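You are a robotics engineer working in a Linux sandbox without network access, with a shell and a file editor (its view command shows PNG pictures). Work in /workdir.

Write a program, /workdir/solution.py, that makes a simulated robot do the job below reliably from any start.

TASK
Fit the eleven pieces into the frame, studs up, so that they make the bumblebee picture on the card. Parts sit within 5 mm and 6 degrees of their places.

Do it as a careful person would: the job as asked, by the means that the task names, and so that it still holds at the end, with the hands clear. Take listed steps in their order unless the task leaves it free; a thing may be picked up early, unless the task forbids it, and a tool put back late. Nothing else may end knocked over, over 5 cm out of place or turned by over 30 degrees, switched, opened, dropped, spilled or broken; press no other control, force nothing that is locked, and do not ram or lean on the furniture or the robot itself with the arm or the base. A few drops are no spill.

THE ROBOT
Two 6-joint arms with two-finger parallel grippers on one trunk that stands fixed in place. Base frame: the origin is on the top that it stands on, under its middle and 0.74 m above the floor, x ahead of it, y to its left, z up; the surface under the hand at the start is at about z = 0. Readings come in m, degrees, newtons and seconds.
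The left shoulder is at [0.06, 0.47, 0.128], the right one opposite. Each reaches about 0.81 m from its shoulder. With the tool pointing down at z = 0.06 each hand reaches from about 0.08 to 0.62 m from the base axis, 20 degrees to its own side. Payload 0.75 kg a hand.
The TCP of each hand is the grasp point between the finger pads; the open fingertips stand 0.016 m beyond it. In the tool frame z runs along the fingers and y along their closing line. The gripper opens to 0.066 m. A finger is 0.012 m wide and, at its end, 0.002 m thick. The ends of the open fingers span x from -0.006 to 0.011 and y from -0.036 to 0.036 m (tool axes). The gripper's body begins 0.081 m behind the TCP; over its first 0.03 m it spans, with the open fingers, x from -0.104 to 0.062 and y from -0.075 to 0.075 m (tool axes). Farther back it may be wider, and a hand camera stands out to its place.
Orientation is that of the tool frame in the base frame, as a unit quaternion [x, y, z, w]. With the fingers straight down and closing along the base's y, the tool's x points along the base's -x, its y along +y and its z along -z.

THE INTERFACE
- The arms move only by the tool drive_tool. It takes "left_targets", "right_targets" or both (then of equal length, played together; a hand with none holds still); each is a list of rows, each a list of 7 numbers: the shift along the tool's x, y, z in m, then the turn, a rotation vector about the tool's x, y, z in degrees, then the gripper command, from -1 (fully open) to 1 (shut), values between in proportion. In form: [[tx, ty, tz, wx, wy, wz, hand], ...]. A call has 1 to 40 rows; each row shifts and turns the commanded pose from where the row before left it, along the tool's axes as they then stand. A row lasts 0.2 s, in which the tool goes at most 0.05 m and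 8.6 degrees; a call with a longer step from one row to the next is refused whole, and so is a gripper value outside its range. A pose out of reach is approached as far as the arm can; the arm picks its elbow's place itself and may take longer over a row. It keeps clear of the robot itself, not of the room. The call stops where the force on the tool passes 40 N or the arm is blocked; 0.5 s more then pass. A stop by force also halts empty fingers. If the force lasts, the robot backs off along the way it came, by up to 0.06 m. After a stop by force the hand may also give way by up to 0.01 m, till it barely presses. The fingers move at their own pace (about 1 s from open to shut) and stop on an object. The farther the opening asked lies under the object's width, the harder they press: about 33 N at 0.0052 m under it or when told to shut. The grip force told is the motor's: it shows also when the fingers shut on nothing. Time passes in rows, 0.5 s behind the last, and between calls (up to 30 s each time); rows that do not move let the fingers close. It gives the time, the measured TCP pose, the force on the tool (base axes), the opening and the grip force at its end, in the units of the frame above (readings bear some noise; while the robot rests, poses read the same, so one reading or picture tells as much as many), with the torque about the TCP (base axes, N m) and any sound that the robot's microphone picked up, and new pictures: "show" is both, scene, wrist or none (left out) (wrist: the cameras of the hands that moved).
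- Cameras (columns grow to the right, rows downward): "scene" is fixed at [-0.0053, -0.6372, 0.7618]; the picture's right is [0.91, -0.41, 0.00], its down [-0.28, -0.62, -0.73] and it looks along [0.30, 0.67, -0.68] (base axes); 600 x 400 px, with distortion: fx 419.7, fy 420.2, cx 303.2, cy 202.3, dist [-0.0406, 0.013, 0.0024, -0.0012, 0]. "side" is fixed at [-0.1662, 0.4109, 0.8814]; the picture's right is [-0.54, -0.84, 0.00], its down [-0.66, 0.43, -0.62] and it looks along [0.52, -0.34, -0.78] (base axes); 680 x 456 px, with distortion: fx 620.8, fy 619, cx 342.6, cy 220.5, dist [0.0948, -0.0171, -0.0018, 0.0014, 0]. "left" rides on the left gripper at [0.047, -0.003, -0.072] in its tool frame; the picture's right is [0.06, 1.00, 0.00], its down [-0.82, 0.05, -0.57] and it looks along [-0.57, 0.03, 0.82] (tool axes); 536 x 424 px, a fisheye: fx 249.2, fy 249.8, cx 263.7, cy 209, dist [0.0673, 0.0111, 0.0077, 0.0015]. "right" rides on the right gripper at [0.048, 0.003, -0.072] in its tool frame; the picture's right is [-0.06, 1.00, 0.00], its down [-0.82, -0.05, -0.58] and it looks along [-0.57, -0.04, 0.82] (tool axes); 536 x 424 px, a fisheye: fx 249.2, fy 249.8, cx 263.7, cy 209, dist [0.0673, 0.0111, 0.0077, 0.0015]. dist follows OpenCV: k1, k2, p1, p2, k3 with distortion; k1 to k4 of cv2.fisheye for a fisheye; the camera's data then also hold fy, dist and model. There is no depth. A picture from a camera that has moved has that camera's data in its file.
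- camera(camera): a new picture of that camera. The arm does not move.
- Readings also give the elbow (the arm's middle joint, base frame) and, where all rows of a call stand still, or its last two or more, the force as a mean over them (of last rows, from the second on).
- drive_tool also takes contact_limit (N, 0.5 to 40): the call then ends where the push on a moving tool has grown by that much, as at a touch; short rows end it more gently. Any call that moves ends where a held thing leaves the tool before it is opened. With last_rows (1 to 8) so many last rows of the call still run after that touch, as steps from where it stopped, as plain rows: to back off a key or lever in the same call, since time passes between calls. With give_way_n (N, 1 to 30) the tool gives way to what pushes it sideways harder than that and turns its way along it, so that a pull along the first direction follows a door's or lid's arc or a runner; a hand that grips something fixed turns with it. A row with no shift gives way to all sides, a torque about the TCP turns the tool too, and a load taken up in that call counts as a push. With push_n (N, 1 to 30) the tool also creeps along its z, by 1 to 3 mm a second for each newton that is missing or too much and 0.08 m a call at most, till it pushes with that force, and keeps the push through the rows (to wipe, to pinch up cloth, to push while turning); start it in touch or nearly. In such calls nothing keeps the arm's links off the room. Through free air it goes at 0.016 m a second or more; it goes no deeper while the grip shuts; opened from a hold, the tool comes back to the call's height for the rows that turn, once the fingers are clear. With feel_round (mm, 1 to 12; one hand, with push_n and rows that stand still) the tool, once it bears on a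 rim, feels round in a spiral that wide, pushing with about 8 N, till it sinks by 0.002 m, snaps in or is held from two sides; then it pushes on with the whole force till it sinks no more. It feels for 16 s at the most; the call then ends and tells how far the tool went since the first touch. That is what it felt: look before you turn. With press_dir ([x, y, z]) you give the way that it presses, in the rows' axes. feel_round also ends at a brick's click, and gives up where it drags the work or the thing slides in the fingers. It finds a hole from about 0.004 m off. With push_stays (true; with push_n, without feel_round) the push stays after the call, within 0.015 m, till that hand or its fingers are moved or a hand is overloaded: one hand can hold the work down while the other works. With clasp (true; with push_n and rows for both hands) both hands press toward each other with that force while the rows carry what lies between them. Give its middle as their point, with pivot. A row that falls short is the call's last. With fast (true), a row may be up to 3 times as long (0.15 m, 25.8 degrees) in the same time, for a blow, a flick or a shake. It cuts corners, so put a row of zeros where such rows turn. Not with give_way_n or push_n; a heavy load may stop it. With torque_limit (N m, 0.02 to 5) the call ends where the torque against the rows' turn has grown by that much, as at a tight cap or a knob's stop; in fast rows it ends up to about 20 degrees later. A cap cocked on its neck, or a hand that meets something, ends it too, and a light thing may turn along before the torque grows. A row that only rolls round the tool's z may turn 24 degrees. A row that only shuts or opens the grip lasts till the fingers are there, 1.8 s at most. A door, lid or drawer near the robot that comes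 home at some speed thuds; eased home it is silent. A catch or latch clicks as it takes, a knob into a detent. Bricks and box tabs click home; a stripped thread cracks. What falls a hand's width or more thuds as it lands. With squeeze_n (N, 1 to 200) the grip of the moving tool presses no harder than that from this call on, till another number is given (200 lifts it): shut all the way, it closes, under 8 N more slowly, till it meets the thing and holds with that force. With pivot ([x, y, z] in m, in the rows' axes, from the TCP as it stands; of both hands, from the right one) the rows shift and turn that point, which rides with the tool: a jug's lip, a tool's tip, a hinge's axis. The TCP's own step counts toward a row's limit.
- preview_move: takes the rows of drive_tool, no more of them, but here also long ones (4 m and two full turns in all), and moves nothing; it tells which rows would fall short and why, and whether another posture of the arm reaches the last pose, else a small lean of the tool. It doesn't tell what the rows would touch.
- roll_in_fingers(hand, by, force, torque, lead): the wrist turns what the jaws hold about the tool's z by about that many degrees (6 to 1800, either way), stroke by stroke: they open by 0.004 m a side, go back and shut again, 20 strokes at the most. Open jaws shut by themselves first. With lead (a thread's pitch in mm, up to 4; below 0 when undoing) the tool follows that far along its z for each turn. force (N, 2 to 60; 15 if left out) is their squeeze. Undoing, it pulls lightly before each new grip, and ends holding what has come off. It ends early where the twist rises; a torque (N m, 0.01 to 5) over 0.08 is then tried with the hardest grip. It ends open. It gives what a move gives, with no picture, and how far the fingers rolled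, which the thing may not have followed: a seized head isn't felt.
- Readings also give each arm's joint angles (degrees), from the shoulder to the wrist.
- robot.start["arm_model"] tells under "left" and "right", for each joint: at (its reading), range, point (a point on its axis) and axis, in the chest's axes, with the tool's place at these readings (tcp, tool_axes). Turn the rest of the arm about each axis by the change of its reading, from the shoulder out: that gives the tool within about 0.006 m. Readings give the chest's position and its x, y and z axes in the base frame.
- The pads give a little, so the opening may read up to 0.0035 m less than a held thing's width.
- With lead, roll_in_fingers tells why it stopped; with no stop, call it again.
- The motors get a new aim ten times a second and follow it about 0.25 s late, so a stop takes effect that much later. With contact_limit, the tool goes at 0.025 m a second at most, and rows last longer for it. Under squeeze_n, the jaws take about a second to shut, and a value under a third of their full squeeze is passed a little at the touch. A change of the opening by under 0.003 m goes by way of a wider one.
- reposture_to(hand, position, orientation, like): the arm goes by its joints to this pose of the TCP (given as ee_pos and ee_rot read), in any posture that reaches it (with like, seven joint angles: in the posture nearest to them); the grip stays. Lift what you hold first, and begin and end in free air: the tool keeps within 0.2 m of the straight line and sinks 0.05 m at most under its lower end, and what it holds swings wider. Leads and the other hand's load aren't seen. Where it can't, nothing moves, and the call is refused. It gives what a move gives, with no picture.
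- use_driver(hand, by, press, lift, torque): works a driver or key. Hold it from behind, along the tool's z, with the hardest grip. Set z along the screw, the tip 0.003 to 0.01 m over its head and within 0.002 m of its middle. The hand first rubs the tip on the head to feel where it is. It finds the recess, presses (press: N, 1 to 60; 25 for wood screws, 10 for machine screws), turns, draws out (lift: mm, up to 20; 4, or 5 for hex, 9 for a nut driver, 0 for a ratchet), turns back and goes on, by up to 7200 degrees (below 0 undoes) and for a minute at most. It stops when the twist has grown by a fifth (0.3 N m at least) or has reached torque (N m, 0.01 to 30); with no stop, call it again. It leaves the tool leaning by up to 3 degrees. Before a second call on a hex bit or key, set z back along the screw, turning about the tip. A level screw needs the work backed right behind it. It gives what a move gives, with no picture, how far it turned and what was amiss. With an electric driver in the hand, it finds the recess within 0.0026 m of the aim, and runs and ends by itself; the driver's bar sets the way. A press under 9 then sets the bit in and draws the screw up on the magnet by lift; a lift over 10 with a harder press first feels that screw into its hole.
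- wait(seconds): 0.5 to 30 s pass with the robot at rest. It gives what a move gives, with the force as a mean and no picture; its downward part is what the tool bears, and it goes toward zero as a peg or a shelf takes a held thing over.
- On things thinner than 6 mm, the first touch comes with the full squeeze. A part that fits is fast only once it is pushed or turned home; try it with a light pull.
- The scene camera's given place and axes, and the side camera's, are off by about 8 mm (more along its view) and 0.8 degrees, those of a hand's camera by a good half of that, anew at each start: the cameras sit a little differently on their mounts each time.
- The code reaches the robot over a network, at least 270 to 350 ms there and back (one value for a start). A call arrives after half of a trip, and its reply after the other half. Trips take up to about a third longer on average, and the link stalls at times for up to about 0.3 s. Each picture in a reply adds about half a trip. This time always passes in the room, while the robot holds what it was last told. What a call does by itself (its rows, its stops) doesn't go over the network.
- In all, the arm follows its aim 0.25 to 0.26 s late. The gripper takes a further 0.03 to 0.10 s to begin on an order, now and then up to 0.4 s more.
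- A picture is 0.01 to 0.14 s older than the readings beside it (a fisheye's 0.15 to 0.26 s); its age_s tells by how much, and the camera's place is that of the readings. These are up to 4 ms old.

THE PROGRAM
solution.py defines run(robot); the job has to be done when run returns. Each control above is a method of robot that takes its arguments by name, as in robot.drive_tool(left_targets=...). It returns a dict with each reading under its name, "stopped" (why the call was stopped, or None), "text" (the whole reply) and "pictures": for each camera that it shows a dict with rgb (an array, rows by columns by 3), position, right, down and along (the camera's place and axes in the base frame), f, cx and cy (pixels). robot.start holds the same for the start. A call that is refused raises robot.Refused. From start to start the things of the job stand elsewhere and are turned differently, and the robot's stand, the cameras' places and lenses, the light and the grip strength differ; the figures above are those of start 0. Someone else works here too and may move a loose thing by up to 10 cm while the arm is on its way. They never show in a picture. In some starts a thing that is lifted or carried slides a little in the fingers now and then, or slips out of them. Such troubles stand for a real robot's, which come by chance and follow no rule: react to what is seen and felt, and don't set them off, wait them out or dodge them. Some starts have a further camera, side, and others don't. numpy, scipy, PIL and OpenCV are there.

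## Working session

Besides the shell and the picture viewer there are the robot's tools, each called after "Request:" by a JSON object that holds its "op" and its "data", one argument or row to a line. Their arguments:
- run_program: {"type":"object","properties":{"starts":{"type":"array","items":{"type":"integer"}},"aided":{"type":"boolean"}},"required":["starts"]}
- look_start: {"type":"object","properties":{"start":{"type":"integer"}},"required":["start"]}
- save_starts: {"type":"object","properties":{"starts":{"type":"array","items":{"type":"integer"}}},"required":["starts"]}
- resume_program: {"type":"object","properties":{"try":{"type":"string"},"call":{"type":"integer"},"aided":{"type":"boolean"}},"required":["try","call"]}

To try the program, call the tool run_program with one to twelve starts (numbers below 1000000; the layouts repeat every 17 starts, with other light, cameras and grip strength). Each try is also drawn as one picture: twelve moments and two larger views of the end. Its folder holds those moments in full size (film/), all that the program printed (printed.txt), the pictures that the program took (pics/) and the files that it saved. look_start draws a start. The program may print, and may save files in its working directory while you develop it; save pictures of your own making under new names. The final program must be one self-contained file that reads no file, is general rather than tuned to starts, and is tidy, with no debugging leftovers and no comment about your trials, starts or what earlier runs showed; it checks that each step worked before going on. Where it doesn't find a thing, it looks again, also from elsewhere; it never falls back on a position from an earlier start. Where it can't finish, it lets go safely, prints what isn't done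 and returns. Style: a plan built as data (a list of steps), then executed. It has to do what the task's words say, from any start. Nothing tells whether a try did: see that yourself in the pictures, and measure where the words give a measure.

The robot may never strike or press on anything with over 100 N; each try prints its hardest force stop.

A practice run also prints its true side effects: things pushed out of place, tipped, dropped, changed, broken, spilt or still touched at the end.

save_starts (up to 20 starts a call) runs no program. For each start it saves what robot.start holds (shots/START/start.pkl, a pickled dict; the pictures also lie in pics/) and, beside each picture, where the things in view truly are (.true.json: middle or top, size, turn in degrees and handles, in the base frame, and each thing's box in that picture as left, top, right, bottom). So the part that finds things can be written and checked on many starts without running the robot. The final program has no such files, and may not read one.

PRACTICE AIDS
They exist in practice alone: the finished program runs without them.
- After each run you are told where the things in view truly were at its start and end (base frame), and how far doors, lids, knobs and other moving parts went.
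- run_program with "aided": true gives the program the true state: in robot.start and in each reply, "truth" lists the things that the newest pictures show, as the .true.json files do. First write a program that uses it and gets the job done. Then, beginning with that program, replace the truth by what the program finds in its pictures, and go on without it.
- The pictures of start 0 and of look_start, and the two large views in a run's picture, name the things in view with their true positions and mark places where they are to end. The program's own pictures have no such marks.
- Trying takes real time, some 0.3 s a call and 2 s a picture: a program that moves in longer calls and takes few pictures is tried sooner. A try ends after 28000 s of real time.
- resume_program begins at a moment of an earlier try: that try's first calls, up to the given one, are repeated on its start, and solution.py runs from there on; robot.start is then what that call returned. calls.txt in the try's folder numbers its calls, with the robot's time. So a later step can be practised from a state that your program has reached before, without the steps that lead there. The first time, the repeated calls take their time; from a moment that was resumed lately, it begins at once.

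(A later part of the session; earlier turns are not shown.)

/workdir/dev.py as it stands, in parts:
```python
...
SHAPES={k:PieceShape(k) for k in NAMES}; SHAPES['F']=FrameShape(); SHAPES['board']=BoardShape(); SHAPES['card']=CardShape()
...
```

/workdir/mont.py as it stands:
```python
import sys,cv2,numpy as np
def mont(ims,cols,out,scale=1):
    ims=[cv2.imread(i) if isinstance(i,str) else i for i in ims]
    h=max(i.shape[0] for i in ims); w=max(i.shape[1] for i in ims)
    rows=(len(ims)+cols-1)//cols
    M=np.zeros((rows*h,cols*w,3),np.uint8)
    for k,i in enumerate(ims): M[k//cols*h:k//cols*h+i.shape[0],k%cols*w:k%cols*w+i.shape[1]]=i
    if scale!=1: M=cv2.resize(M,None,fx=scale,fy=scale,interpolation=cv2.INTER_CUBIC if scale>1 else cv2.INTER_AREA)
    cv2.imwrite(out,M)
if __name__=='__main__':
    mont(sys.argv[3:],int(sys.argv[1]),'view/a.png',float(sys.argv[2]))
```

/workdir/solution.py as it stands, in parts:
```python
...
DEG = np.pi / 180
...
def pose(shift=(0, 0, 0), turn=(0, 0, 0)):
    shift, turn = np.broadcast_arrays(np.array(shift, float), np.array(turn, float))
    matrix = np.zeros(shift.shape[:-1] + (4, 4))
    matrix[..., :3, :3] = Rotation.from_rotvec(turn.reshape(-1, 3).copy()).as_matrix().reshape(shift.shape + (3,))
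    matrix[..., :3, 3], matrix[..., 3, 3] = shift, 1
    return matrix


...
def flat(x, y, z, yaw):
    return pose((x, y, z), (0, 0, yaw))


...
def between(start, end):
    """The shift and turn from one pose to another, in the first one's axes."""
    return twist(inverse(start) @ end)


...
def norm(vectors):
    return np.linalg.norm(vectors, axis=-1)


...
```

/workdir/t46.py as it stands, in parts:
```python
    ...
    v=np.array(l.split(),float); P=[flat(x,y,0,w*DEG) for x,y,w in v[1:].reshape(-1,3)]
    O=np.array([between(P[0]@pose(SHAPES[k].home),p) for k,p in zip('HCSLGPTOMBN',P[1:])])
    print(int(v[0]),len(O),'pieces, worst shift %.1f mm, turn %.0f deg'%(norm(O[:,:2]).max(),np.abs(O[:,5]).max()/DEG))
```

View /workdir/runs/026_start312/film.png

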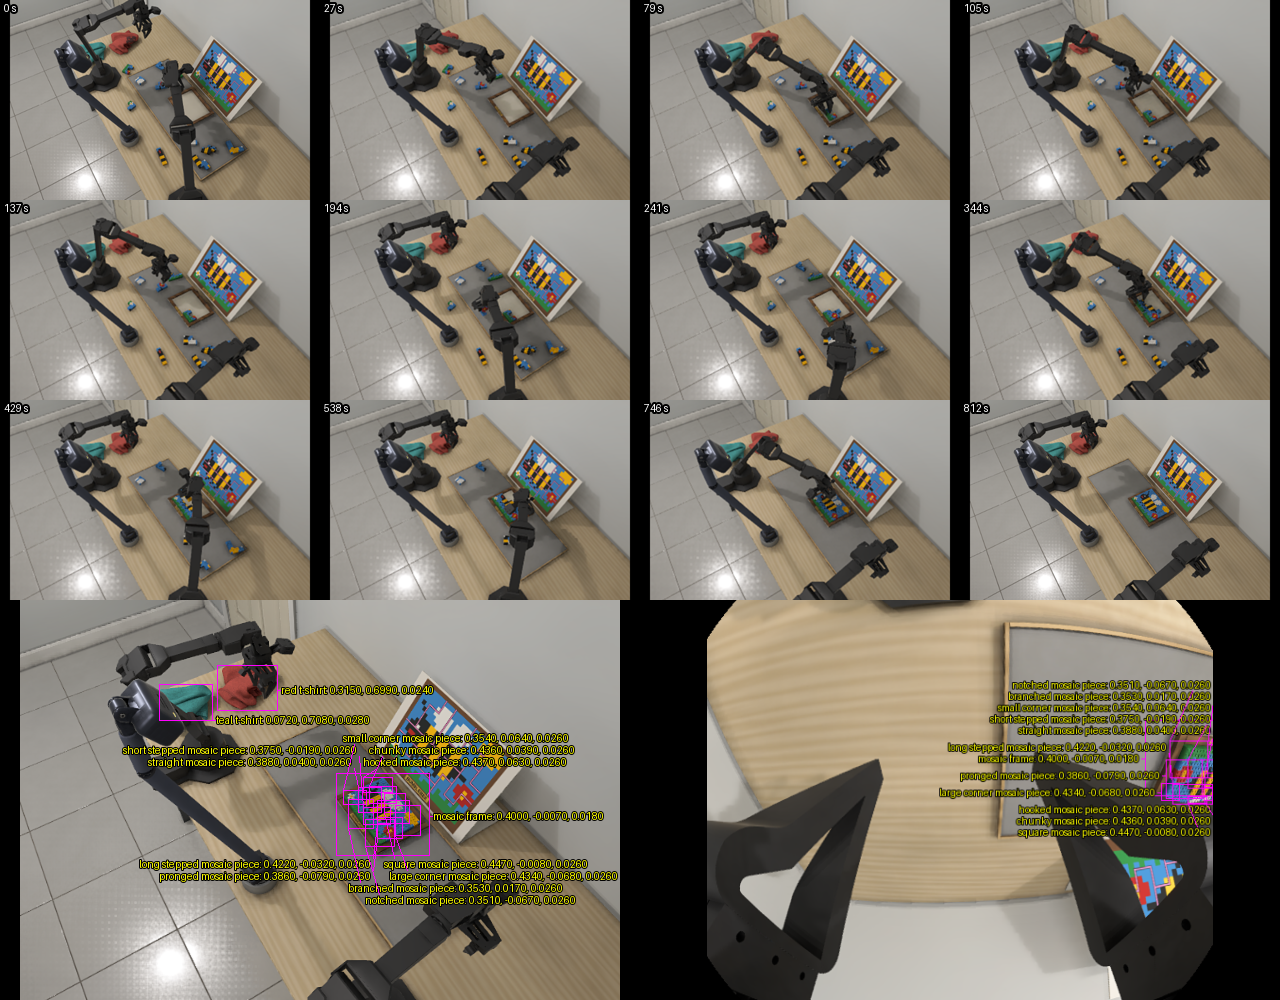

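View /workdir/runs/026_start316/film.png

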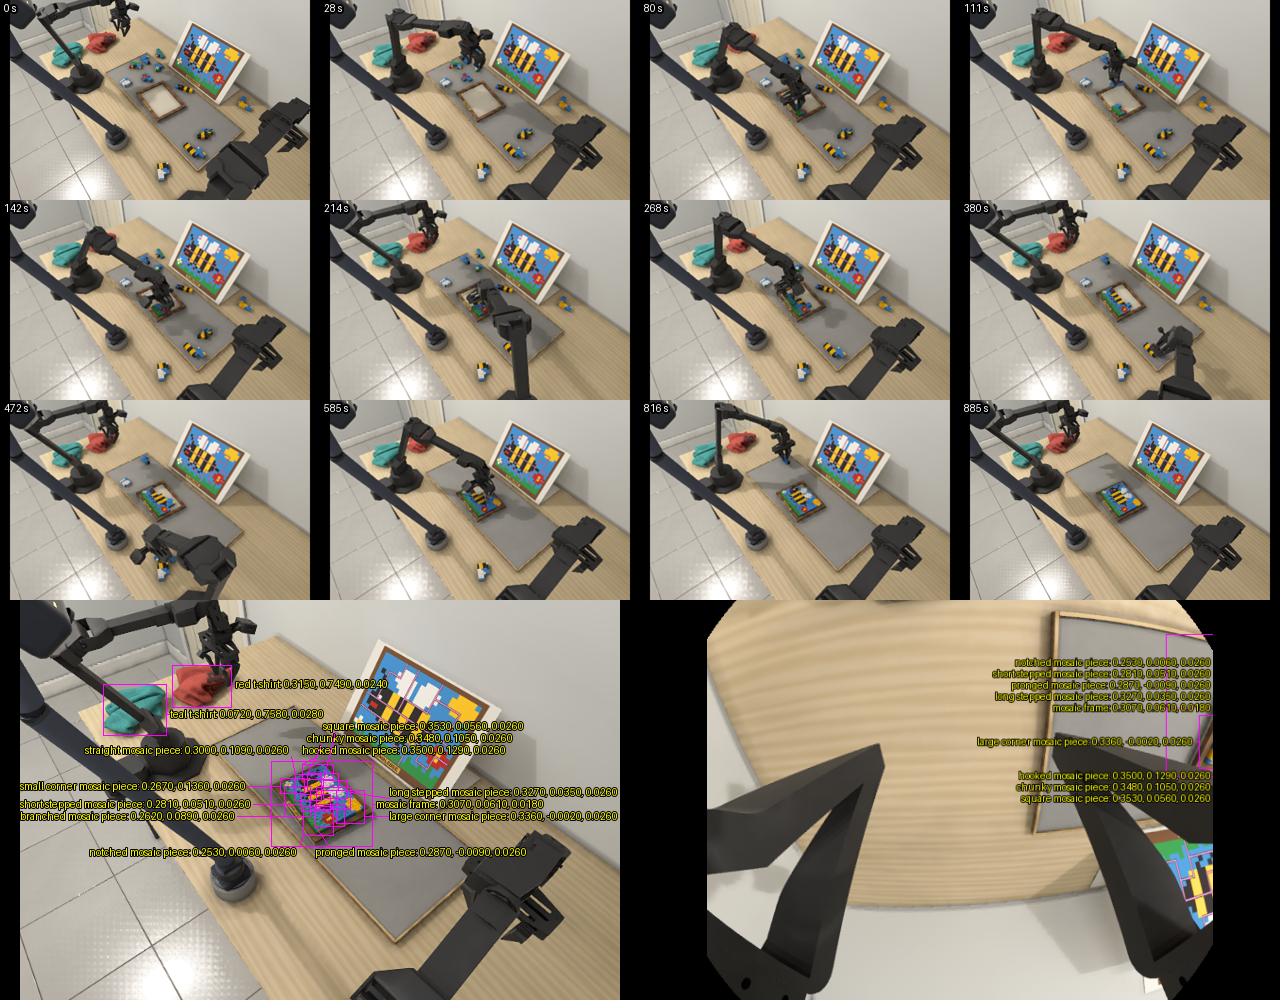

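```bash
cd /workdir && export OMP_NUM_THREADS=1 && python - <<'E'
import cv2, glob
from mont import mont
ims=[]
for s in range(312,324):
    f=sorted(glob.glob(f'runs/026_start{s}/pics/*.png'))[-1]
    I=cv2.imread(f); cv2.putText(I,f'{s} '+f.split('/')[-1],(5,20),0,.7,(0,255,255),2); ims.append(cv2.resize(I,None,fx=.72,fy=.72,interpolation=cv2.INTER_AREA))
mont(ims,4,'view/a.png')
E
ls runs/026_start313/pics/*.png | tail -22 | xargs -n1 basename | tr '\n' ' '; echo; tail -62 runs/026_start313/calls.txt | cut -c1-150
```

```text
298_left.png 303_right.png 305_right.png 310_right.png 312_right.png 315_right.png 321_right.png 325_right.png 329_left.png 333_left.png 337_left.png 339_left.png 341_left.png 343_left.png 351_left.png 354_left.png 359_left.png 364_left.png 369_left.png 374_left.png 376_left.png 378_left.png 
274 557.3 s drive_tool
275 557.6 s camera
276 560.2 s drive_tool
277 561.9 s drive_tool
278 563.8 s drive_tool
279 565.4 s drive_tool
280 565.8 s camera
281 567.6 s drive_tool
282 570.0 s drive_tool
283 571.1 s drive_tool
284 571.5 s camera
285 573.7 s drive_tool
286 579.0 s drive_tool
287 584.3 s drive_tool
288 584.7 s camera
289 589.0 s drive_tool
290 590.7 s drive_tool
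291 591.1 s camera
292 595.9 s drive_tool
293 597.0 s drive_tool
294 601.8 s drive_tool
295 602.2 s camera
296 607.2 s drive_tool
297 607.5 s camera
298 613.4 s drive_tool
299 613.7 s camera
300 617.9 s drive_tool
301 618.2 s camera
302 620.8 s drive_tool
303 622.5 s drive_tool
304 624.1 s drive_tool
305 625.6 s drive_tool
306 628.3 s drive_tool
307 629.5 s drive_tool
308 629.9 s camera
309 636.3 s drive_tool
310 642.3 s drive_tool
311 642.7 s camera
312 647.5 s drive_tool
313 649.1 s drive_tool
314 650.8 s drive_tool
315 652.5 s drive_tool
316 652.9 s camera
317 655.0 s drive_tool
318 656.7 s drive_tool
319 658.3 s drive_tool
320 658.7 s camera
321 661.2 s drive_tool
322 663.1 s drive_tool
323 665.0 s drive_tool
324 666.6 s drive_tool
325 667.0 s camera
326 669.1 s drive_tool
327 670.4 s drive_tool
328 672.9 s drive_tool
329 673.9 s drive_tool
330 674.3 s camera
331 679.3 s drive_tool
332 679.6 s camera
333 681.6 s drive_tool
334 682.0 s camera
335 686.9 s drive_tool
```

View /workdir/view/a.png

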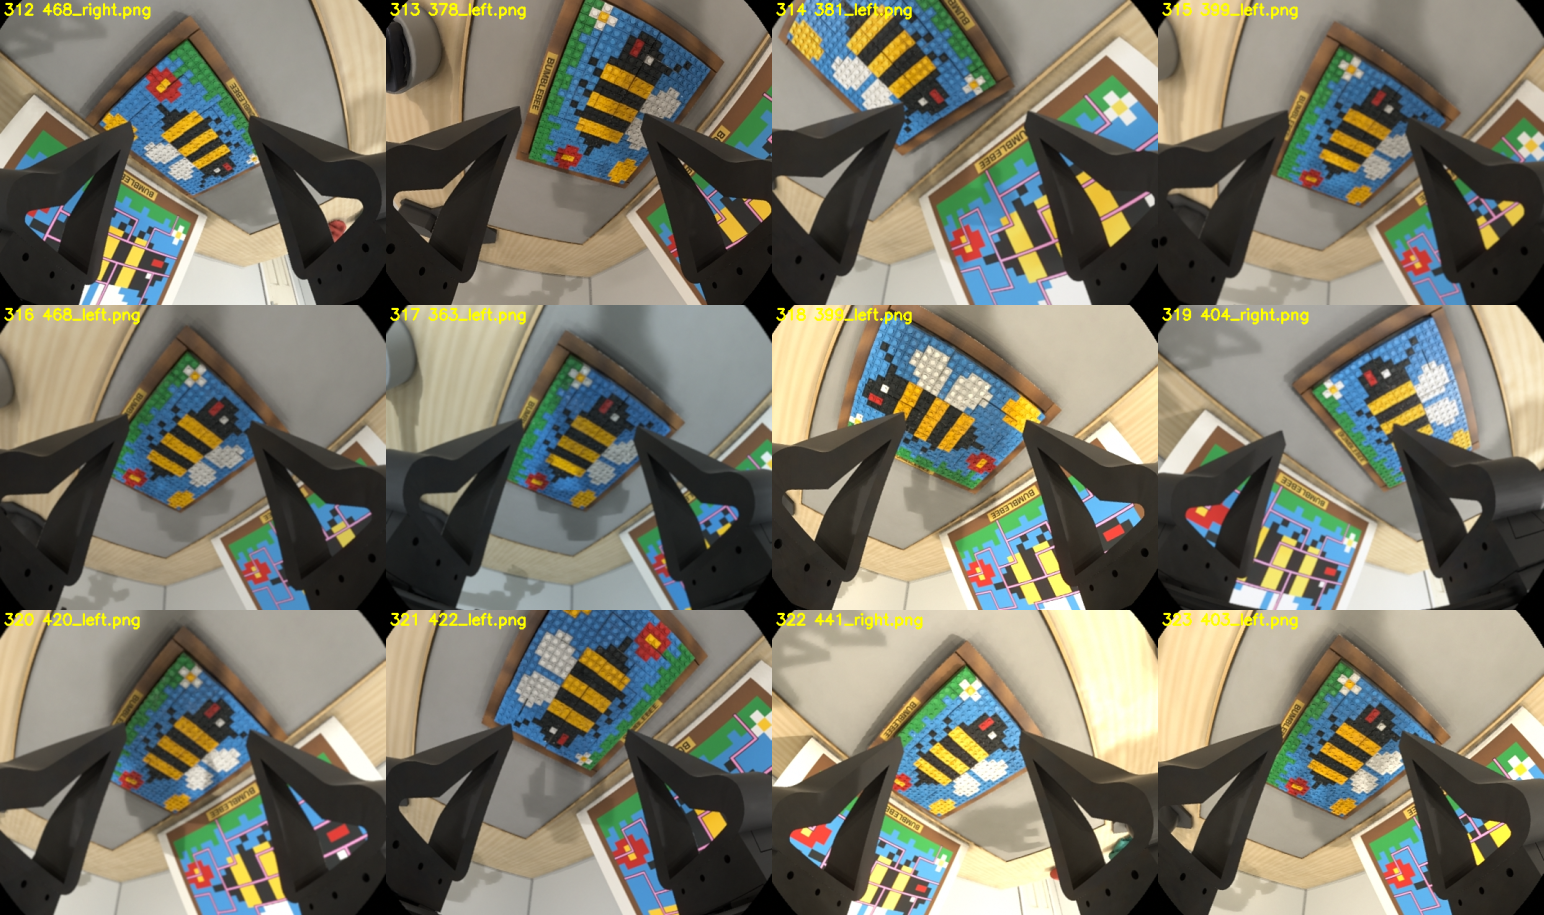

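```bash
cd /workdir && export OMP_NUM_THREADS=1 && python - <<'E'
import cv2, glob
from mont import mont
ims=[]
for n in (329,333,337,339,341,343,351,354):
    I=cv2.imread(f'runs/026_start313/pics/{n}_left.png'); cv2.putText(I,str(n),(5,20),0,.7,(0,255,255),2); ims.append(cv2.resize(I,None,fx=.72,fy=.72,interpolation=cv2.INTER_AREA))
mont(ims,4,'view/b.png')
E
```

```text
(no output)
```

View /workdir/view/b.png

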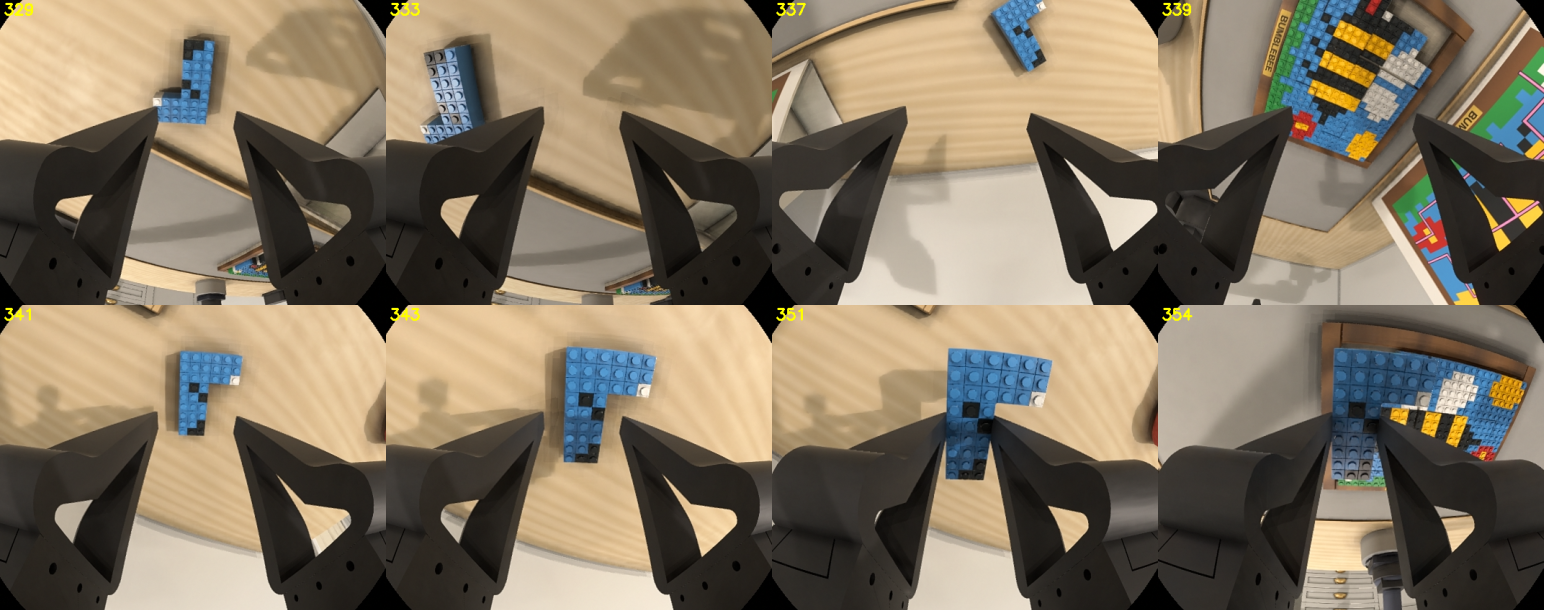

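Request:
{"op": "run_program", "data": {
  "starts": [324,325,326,327,328],
  "aided": false
}}

```text
start 324: the program ran to its end; ended at 640 s after 336 calls; force stops 0; side effects: none; picture: runs/027_start324/film.png
truly, at the start (base frame, m): mosaic frame middle [0.317, -0.002, 0.018], turned -90.0 degrees; hooked mosaic piece middle [0.404, 0.448, 0.009], turned 86.0 degrees; chunky mosaic piece middle [0.204, -0.181, 0.018], turned 49.0 degrees; square mosaic piece middle [0.358, 0.182, 0.018], turned 123.0 degrees; large corner mosaic piece middle [0.428, -0.337, 0.018], turned 146.0 degrees; long stepped mosaic piece middle [0.225, -0.304, 0.018], turned 75.0 degrees; pronged mosaic piece middle [0.272, 0.184, 0.018], turned -105.0 degrees; straight mosaic piece middle [0.369, -0.208, 0.018], turned -92.0 degrees; short stepped mosaic piece middle [0.297, -0.174, 0.018], turned 76.0 degrees; small corner mosaic piece middle [0.254, 0.448, 0.009], turned -179.0 degrees; branched mosaic piece middle [0.312, 0.305, 0.018], turned 2.0 degrees; notched mosaic piece middle [0.169, 0.347, 0.018], turned 87.0 degrees; red t-shirt middle [0.265, 0.699, 0.024], its own corners (two of the hem, then the upper outer ends) [[0.295, 0.706, 0.001], [0.273, 0.718, 0.001], [0.216, 0.675, 0.001], [0.281, 0.779, 0.007]], the middle of its top edge [0.266, 0.638, 0.01], 23% lying open
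truly, at the end (base frame, m): mosaic frame middle [0.317, -0.002, 0.018], turned -90.0 degrees; hooked mosaic piece middle [0.352, 0.068, 0.026], turned -90.0 degrees; chunky mosaic piece middle [0.352, 0.045, 0.026], turned -90.0 degrees; square mosaic piece middle [0.364, -0.002, 0.026], turned -90.0 degrees; large corner mosaic piece middle [0.352, -0.062, 0.026], turned -90.0 degrees; long stepped mosaic piece middle [0.34, -0.026, 0.026], turned -90.0 degrees; pronged mosaic piece middle [0.304, -0.074, 0.026], turned -90.0 degrees; straight mosaic piece middle [0.304, 0.045, 0.026], turned -90.0 degrees; short stepped mosaic piece middle [0.293, -0.014, 0.026], turned -90.0 degrees; small corner mosaic piece middle [0.269, 0.068, 0.026], turned -90.0 degrees; branched mosaic piece middle [0.269, 0.021, 0.026], turned -90.0 degrees; notched mosaic piece middle [0.269, -0.063, 0.026], turned -90.0 degrees; red t-shirt middle [0.265, 0.699, 0.024], its own corners (two of the hem, then the upper outer ends) [[0.295, 0.706, 0.001], [0.273, 0.718, 0.001], [0.216, 0.675, 0.001], [0.281, 0.779, 0.007]], the middle of its top edge [0.266, 0.638, 0.01], 23% lying open; teal t-shirt middle [0.022, 0.708, 0.028], its own corners (two of the hem, then the upper outer ends) [[-0.013, 0.746, 0.002], [0.047, 0.733, 0.002], [0.064, 0.773, 0.011], [-0.044, 0.686, 0.001]], the middle of its top edge [0.048, 0.652, 0.015], 20% lying open
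All eleven pieces lie in their places.

start 325: the program ran to its end; ended at 655 s after 324 calls; force stops 0; side effects: none; picture: runs/027_start325/film.png
truly, at the start (base frame, m): mosaic frame middle [0.33, 0.017, 0.018], turned 85.0 degrees; hooked mosaic piece middle [0.507, 0.389, 0.009], turned -168.0 degrees; chunky mosaic piece middle [-0.001, -0.223, 0.009], turned -89.0 degrees; square mosaic piece middle [0.075, 0.078, 0.009], turned -128.0 degrees; large corner mosaic piece middle [0.325, -0.289, 0.018], turned 87.0 degrees; long stepped mosaic piece middle [0.213, -0.197, 0.018], turned 107.0 degrees; pronged mosaic piece middle [0.246, 0.198, 0.018], turned 98.0 degrees; straight mosaic piece middle [0.426, -0.264, 0.018], turned 87.0 degrees; short stepped mosaic piece middle [0.336, -0.193, 0.018], turned -38.0 degrees; small corner mosaic piece middle [0.376, 0.181, 0.018], turned 175.0 degrees; branched mosaic piece middle [0.487, 0.281, 0.009], turned 96.0 degrees; notched mosaic piece middle [0.092, 0.289, 0.009], turned -55.0 degrees; grey project board middle [0.295, 0.005, 0.007], turned -90.0 degrees; picture card middle [0.58, 0.005, 0.133], turned -90.0 degrees; red t-shirt middle [0.265, 0.699, 0.024], its own corners (two of the hem, then the upper outer ends) [[0.295, 0.706, 0.001], [0.273, 0.718, 0.001], [0.216, 0.676, 0.001], [0.281, 0.779, 0.007]], the middle of its top edge [0.266, 0.638, 0.01], 23% lying open
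truly, at the end (base frame, m): mosaic frame middle [0.33, 0.017, 0.018], turned 85.0 degrees; hooked mosaic piece middle [0.29, -0.05, 0.026], turned 85.0 degrees; chunky mosaic piece middle [0.292, -0.026, 0.026], turned 85.0 degrees; square mosaic piece middle [0.283, 0.022, 0.026], turned 85.0 degrees; large corner mosaic piece middle [0.299, 0.08, 0.026], turned 85.0 degrees; long stepped mosaic piece middle [0.309, 0.044, 0.026], turned 85.0 degrees; pronged mosaic piece middle [0.348, 0.088, 0.026], turned 85.0 degrees; straight mosaic piece middle [0.339, -0.031, 0.026], turned 86.0 degrees; short stepped mosaic piece middle [0.355, 0.027, 0.026], turned 86.0 degrees; small corner mosaic piece middle [0.373, -0.057, 0.026], turned 86.0 degrees; branched mosaic piece middle [0.376, -0.01, 0.026], turned 85.0 degrees; notched mosaic piece middle [0.383, 0.073, 0.026], turned 86.0 degrees; red t-shirt middle [0.265, 0.699, 0.024], its own corners (two of the hem, then the upper outer ends) [[0.295, 0.706, 0.001], [0.273, 0.718, 0.001], [0.216, 0.676, 0.001], [0.281, 0.779, 0.007]], the middle of its top edge [0.266, 0.638, 0.01], 23% lying open; teal t-shirt middle [0.022, 0.708, 0.028], its own corners (two of the hem, then the upper outer ends) [[-0.013, 0.746, 0.002], [0.047, 0.733, 0.002], [0.063, 0.773, 0.011], [-0.044, 0.686, 0.001]], the middle of its top edge [0.048, 0.652, 0.015], 20% lying open
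All eleven pieces lie in their places.

start 326: the program ran to its end; ended at 696 s after 350 calls; force stops 0; side effects: none; picture: runs/027_start326/film.png
truly, at the start (base frame, m): mosaic frame middle [0.365, 0.005, 0.018], turned -90.0 degrees; hooked mosaic piece middle [0.452, 0.214, 0.018], turned -89.0 degrees; chunky mosaic piece middle [0.385, -0.227, 0.018], turned -169.0 degrees; square mosaic piece middle [0.227, 0.02, 0.018], turned 148.0 degrees; large corner mosaic piece middle [0.09, -0.306, 0.009], turned -98.0 degrees; long stepped mosaic piece middle [0.281, -0.326, 0.018], turned -74.0 degrees; pronged mosaic piece middle [0.345, 0.317, 0.018], turned 98.0 degrees; straight mosaic piece middle [0.167, -0.223, 0.009], turned 91.0 degrees; short stepped mosaic piece middle [0.535, -0.301, 0.009], turned -149.0 degrees; small corner mosaic piece middle [0.374, 0.164, 0.018], turned -94.0 degrees; branched mosaic piece middle [0.417, 0.443, 0.009], turned 20.0 degrees; notched mosaic piece middle [0.252, 0.258, 0.018], turned -47.0 degrees; grey project board middle [0.345, 0.005, 0.007], turned -90.0 degrees; picture card middle [0.63, 0.005, 0.133], turned -90.0 degrees
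truly, at the end (base frame, m): mosaic frame middle [0.365, 0.005, 0.018], turned -90.0 degrees; hooked mosaic piece middle [0.4, 0.076, 0.026], turned -90.0 degrees; chunky mosaic piece middle [0.4, 0.053, 0.026], turned -90.0 degrees; square mosaic piece middle [0.412, 0.005, 0.026], turned -90.0 degrees; large corner mosaic piece middle [0.401, -0.054, 0.026], turned -90.0 degrees; long stepped mosaic piece middle [0.388, -0.019, 0.026], turned -90.0 degrees; pronged mosaic piece middle [0.353, -0.067, 0.026], turned -90.0 degrees; straight mosaic piece middle [0.352, 0.051, 0.026], turned -90.0 degrees; short stepped mosaic piece middle [0.341, -0.008, 0.026], turned -90.0 degrees; small corner mosaic piece middle [0.317, 0.075, 0.026], turned -90.0 degrees; branched mosaic piece middle [0.317, 0.027, 0.026], turned -90.0 degrees; notched mosaic piece middle [0.317, -0.056, 0.026], turned -90.0 degrees; red t-shirt middle [0.315, 0.699, 0.024], its own corners (two of the hem, then the upper outer ends) [[0.345, 0.706, 0.001], [0.323, 0.718, 0.001], [0.266, 0.675, 0.001], [0.331, 0.779, 0.007]], the middle of its top edge [0.316, 0.638, 0.01], 23% lying open; teal t-shirt middle [0.072, 0.708, 0.028], its own corners (two of the hem, then the upper outer ends) [[0.037, 0.746, 0.002], [0.097, 0.733, 0.002], [0.114, 0.773, 0.011], [0.006, 0.686, 0.001]], the middle of its top edge [0.098, 0.652, 0.015], 20% lying open
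All eleven pieces lie in their places.

start 327: the program ran to its end; ended at 712 s after 344 calls; force stops 0; side effects: none; picture: runs/027_start327/film.png
truly, at the start (base frame, m): mosaic frame middle [0.315, 0.055, 0.018], turned -90.0 degrees; hooked mosaic piece middle [0.412, 0.354, 0.018], turned -152.0 degrees; chunky mosaic piece middle [0.02, -0.217, 0.009], turned 34.0 degrees; square mosaic piece middle [0.058, 0.187, 0.009], turned 106.0 degrees; large corner mosaic piece middle [0.475, -0.393, 0.009], turned 0.0 degrees; long stepped mosaic piece middle [0.305, -0.285, 0.018], turned -93.0 degrees; pronged mosaic piece middle [0.269, 0.234, 0.018], turned 86.0 degrees; straight mosaic piece middle [0.217, -0.121, 0.018], turned -108.0 degrees; short stepped mosaic piece middle [0.332, -0.164, 0.018], turned 26.0 degrees; small corner mosaic piece middle [0.093, 0.267, 0.009], turned -19.0 degrees; branched mosaic piece middle [0.295, 0.375, 0.018], turned -90.0 degrees; notched mosaic piece middle [0.211, 0.403, 0.018], turned -46.0 degrees; grey project board middle [0.295, 0.055, 0.007], turned -90.0 degrees; picture card middle [0.58, 0.055, 0.133], turned -90.0 degrees
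truly, at the end (base frame, m): mosaic frame middle [0.315, 0.055, 0.018], turned -90.0 degrees; hooked mosaic piece middle [0.349, 0.126, 0.026], turned -90.0 degrees; chunky mosaic piece middle [0.35, 0.101, 0.026], turned -90.0 degrees; square mosaic piece middle [0.363, 0.054, 0.026], turned -90.0 degrees; large corner mosaic piece middle [0.35, -0.005, 0.026], turned -90.0 degrees; long stepped mosaic piece middle [0.339, 0.03, 0.026], turned -90.0 degrees; pronged mosaic piece middle [0.303, -0.017, 0.026], turned -90.0 degrees; straight mosaic piece middle [0.302, 0.102, 0.026], turned -89.0 degrees; short stepped mosaic piece middle [0.291, 0.042, 0.026], turned -90.0 degrees; small corner mosaic piece middle [0.267, 0.125, 0.026], turned -89.0 degrees; branched mosaic piece middle [0.267, 0.078, 0.026], turned -89.0 degrees; notched mosaic piece middle [0.267, -0.006, 0.026], turned -90.0 degrees; red t-shirt middle [0.265, 0.749, 0.024], its own corners (two of the hem, then the upper outer ends) [[0.295, 0.756, 0.001], [0.273, 0.768, 0.001], [0.216, 0.725, 0.001], [0.281, 0.829, 0.007]], the middle of its top edge [0.266, 0.688, 0.01], 23% lying open; teal t-shirt middle [0.022, 0.758, 0.028], its own corners (two of the hem, then the upper outer ends) [[-0.013, 0.796, 0.002], [0.047, 0.783, 0.002], [0.064, 0.823, 0.011], [-0.044, 0.736, 0.001]], the middle of its top edge [0.048, 0.702, 0.015], 20% lying open; grey project board middle [0.295, 0.055, 0.007], turned -90.0 degrees
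All eleven pieces lie in their places.

start 328: the program ran to its end; ended at 707 s after 350 calls; force stops 0; side effects: none; picture: runs/027_start328/film.png
truly, at the start (base frame, m): mosaic frame middle [0.281, -0.004, 0.018], turned -1.0 degrees; hooked mosaic piece middle [0.327, 0.254, 0.018], turned 62.0 degrees; chunky mosaic piece middle [0.124, -0.202, 0.018], turned 53.0 degrees; square mosaic piece middle [0.155, 0.194, 0.018], turned -126.0 degrees; large corner mosaic piece middle [0.167, -0.303, 0.018], turned -68.0 degrees; long stepped mosaic piece middle [0.543, -0.301, 0.009], turned 43.0 degrees; pronged mosaic piece middle [0.244, 0.189, 0.018], turned 179.0 degrees; straight mosaic piece middle [0.318, -0.206, 0.018], turned -114.0 degrees; short stepped mosaic piece middle [0.231, -0.208, 0.018], turned 0.0 degrees; small corner mosaic piece middle [0.364, 0.155, 0.018], turned 126.0 degrees; branched mosaic piece middle [0.231, 0.296, 0.018], turned -65.0 degrees; notched mosaic piece middle [0.142, 0.326, 0.018], turned 89.0 degrees; grey project board middle [0.24, -0.001, 0.007], turned -91.0 degrees; picture card middle [0.53, 0.005, 0.133], turned -90.0 degrees
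truly, at the end (base frame, m): mosaic frame middle [0.281, -0.004, 0.018], turned -1.0 degrees; hooked mosaic piece middle [0.211, 0.032, 0.026], turned -1.0 degrees; chunky mosaic piece middle [0.235, 0.031, 0.026], turned -1.0 degrees; square mosaic piece middle [0.282, 0.042, 0.026], turned -1.0 degrees; large corner mosaic piece middle [0.341, 0.03, 0.026], turned -1.0 degrees; long stepped mosaic piece middle [0.306, 0.018, 0.026], turned -1.0 degrees; pronged mosaic piece middle [0.353, -0.019, 0.026], turned -1.0 degrees; straight mosaic piece middle [0.234, -0.017, 0.026], turned -1.0 degrees; short stepped mosaic piece middle [0.293, -0.029, 0.026], turned -1.0 degrees; small corner mosaic piece middle [0.21, -0.051, 0.026], turned -1.0 degrees; branched mosaic piece middle [0.257, -0.052, 0.026], turned -1.0 degrees; notched mosaic piece middle [0.341, -0.054, 0.026], turned -1.0 degrees; red t-shirt middle [0.215, 0.699, 0.024], its own corners (two of the hem, then the upper outer ends) [[0.245, 0.706, 0.001], [0.223, 0.718, 0.001], [0.166, 0.676, 0.001], [0.231, 0.779, 0.007]], the middle of its top edge [0.216, 0.638, 0.01], 23% lying open; teal t-shirt middle [-0.028, 0.708, 0.028], its own corners (two of the hem, then the upper outer ends) [[-0.063, 0.746, 0.002], [-0.003, 0.733, 0.002], [0.013, 0.773, 0.011], [-0.094, 0.686, 0.001]], the middle of its top edge [-0.002, 0.652, 0.015], 20% lying open
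Trouble: the branched piece is not where it was seen before.
All eleven pieces lie in their places.
```

```bash
cd /workdir && export OMP_NUM_THREADS=1 OPENBLAS_NUM_THREADS=1 && python - <<'E'
from dev import *
D='''324 317 -2 -90 352 68 -90 352 45 -90 364 -2 -90 352 -62 -90 340 -26 -90 304 -74 -90 304 45 -90 293 -14 -90 269 68 -90 269 21 -90 269 -63 -90
325 330 17 85 290 -50 85 292 -26 85 283 22 85 299 80 85 309 44 85 348 88 85 339 -31 86 355 27 86 373 -57 86 376 -10 85 383 73 86
326 365 5 -90 400 76 -90 400 53 -90 412 5 -90 401 -54 -90 388 -19 -90 353 -67 -90 352 51 -90 341 -8 -90 317 75 -90 317 27 -90 317 -56 -90
327 315 55 -90 349 126 -90 350 101 -90 363 54 -90 350 -5 -90 339 30 -90 303 -17 -90 302 102 -89 291 42 -90 267 125 -89 267 78 -89 267 -6 -90
328 281 -4 -1 211 32 -1 235 31 -1 282 42 -1 341 30 -1 306 18 -1 353 -19 -1 234 -17 -1 293 -29 -1 210 -51 -1 257 -52 -1 341 -54 -1'''
ims=[]
for l in D.split('\n'):
    v=np.array(l.split(),float); P=[flat(x,y,0,w*DEG) for x,y,w in v[1:].reshape(-1,3)]
    O=np.array([between(P[0]@pose(SHAPES[k].home),p) for k,p in zip('HCSLGPTOMBN',P[1:])])
    print(int(v[0]),len(O),'pieces, worst shift %.1f mm, turn %.0f deg'%(norm(O[:,:2]).max(),np.abs(O[:,5]).max()/DEG))
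    I=cv2.imread(sorted(glob.glob(f'runs/027_start{int(v[0])}/pics/*.png'))[-1]); cv2.putText(I,str(int(v[0])),(5,20),0,.7,(0,255,255),2); ims.append(cv2.resize(I,None,fx=.58,fy=.58,interpolation=cv2.INTER_AREA))
mont(ims,5,'view/a.png')
E
cmp solution.py runs/027_start328/solution.py && cmp solution.py runs/026_start312/solution.py && echo "solution.py is the tested program"; grep -n "#" solution.py | grep -iE "run [0-9]|start [0-9]|trial|debug|todo|earlier"
```

```text
324 11 pieces, worst shift 2.2 mm, turn 0 deg
325 11 pieces, worst shift 2.7 mm, turn 1 deg
326 11 pieces, worst shift 2.2 mm, turn 0 deg
327 11 pieces, worst shift 2.2 mm, turn 1 deg
328 11 pieces, worst shift 2.3 mm, turn 0 deg
solution.py is the tested program
```

View /workdir/view/a.png

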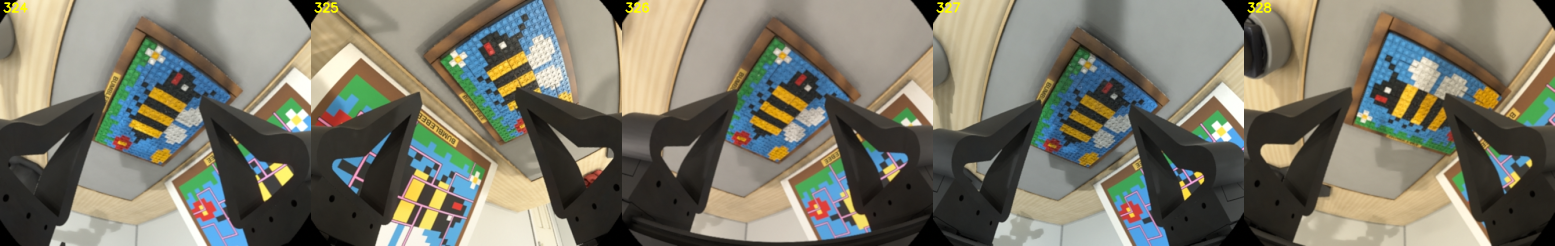

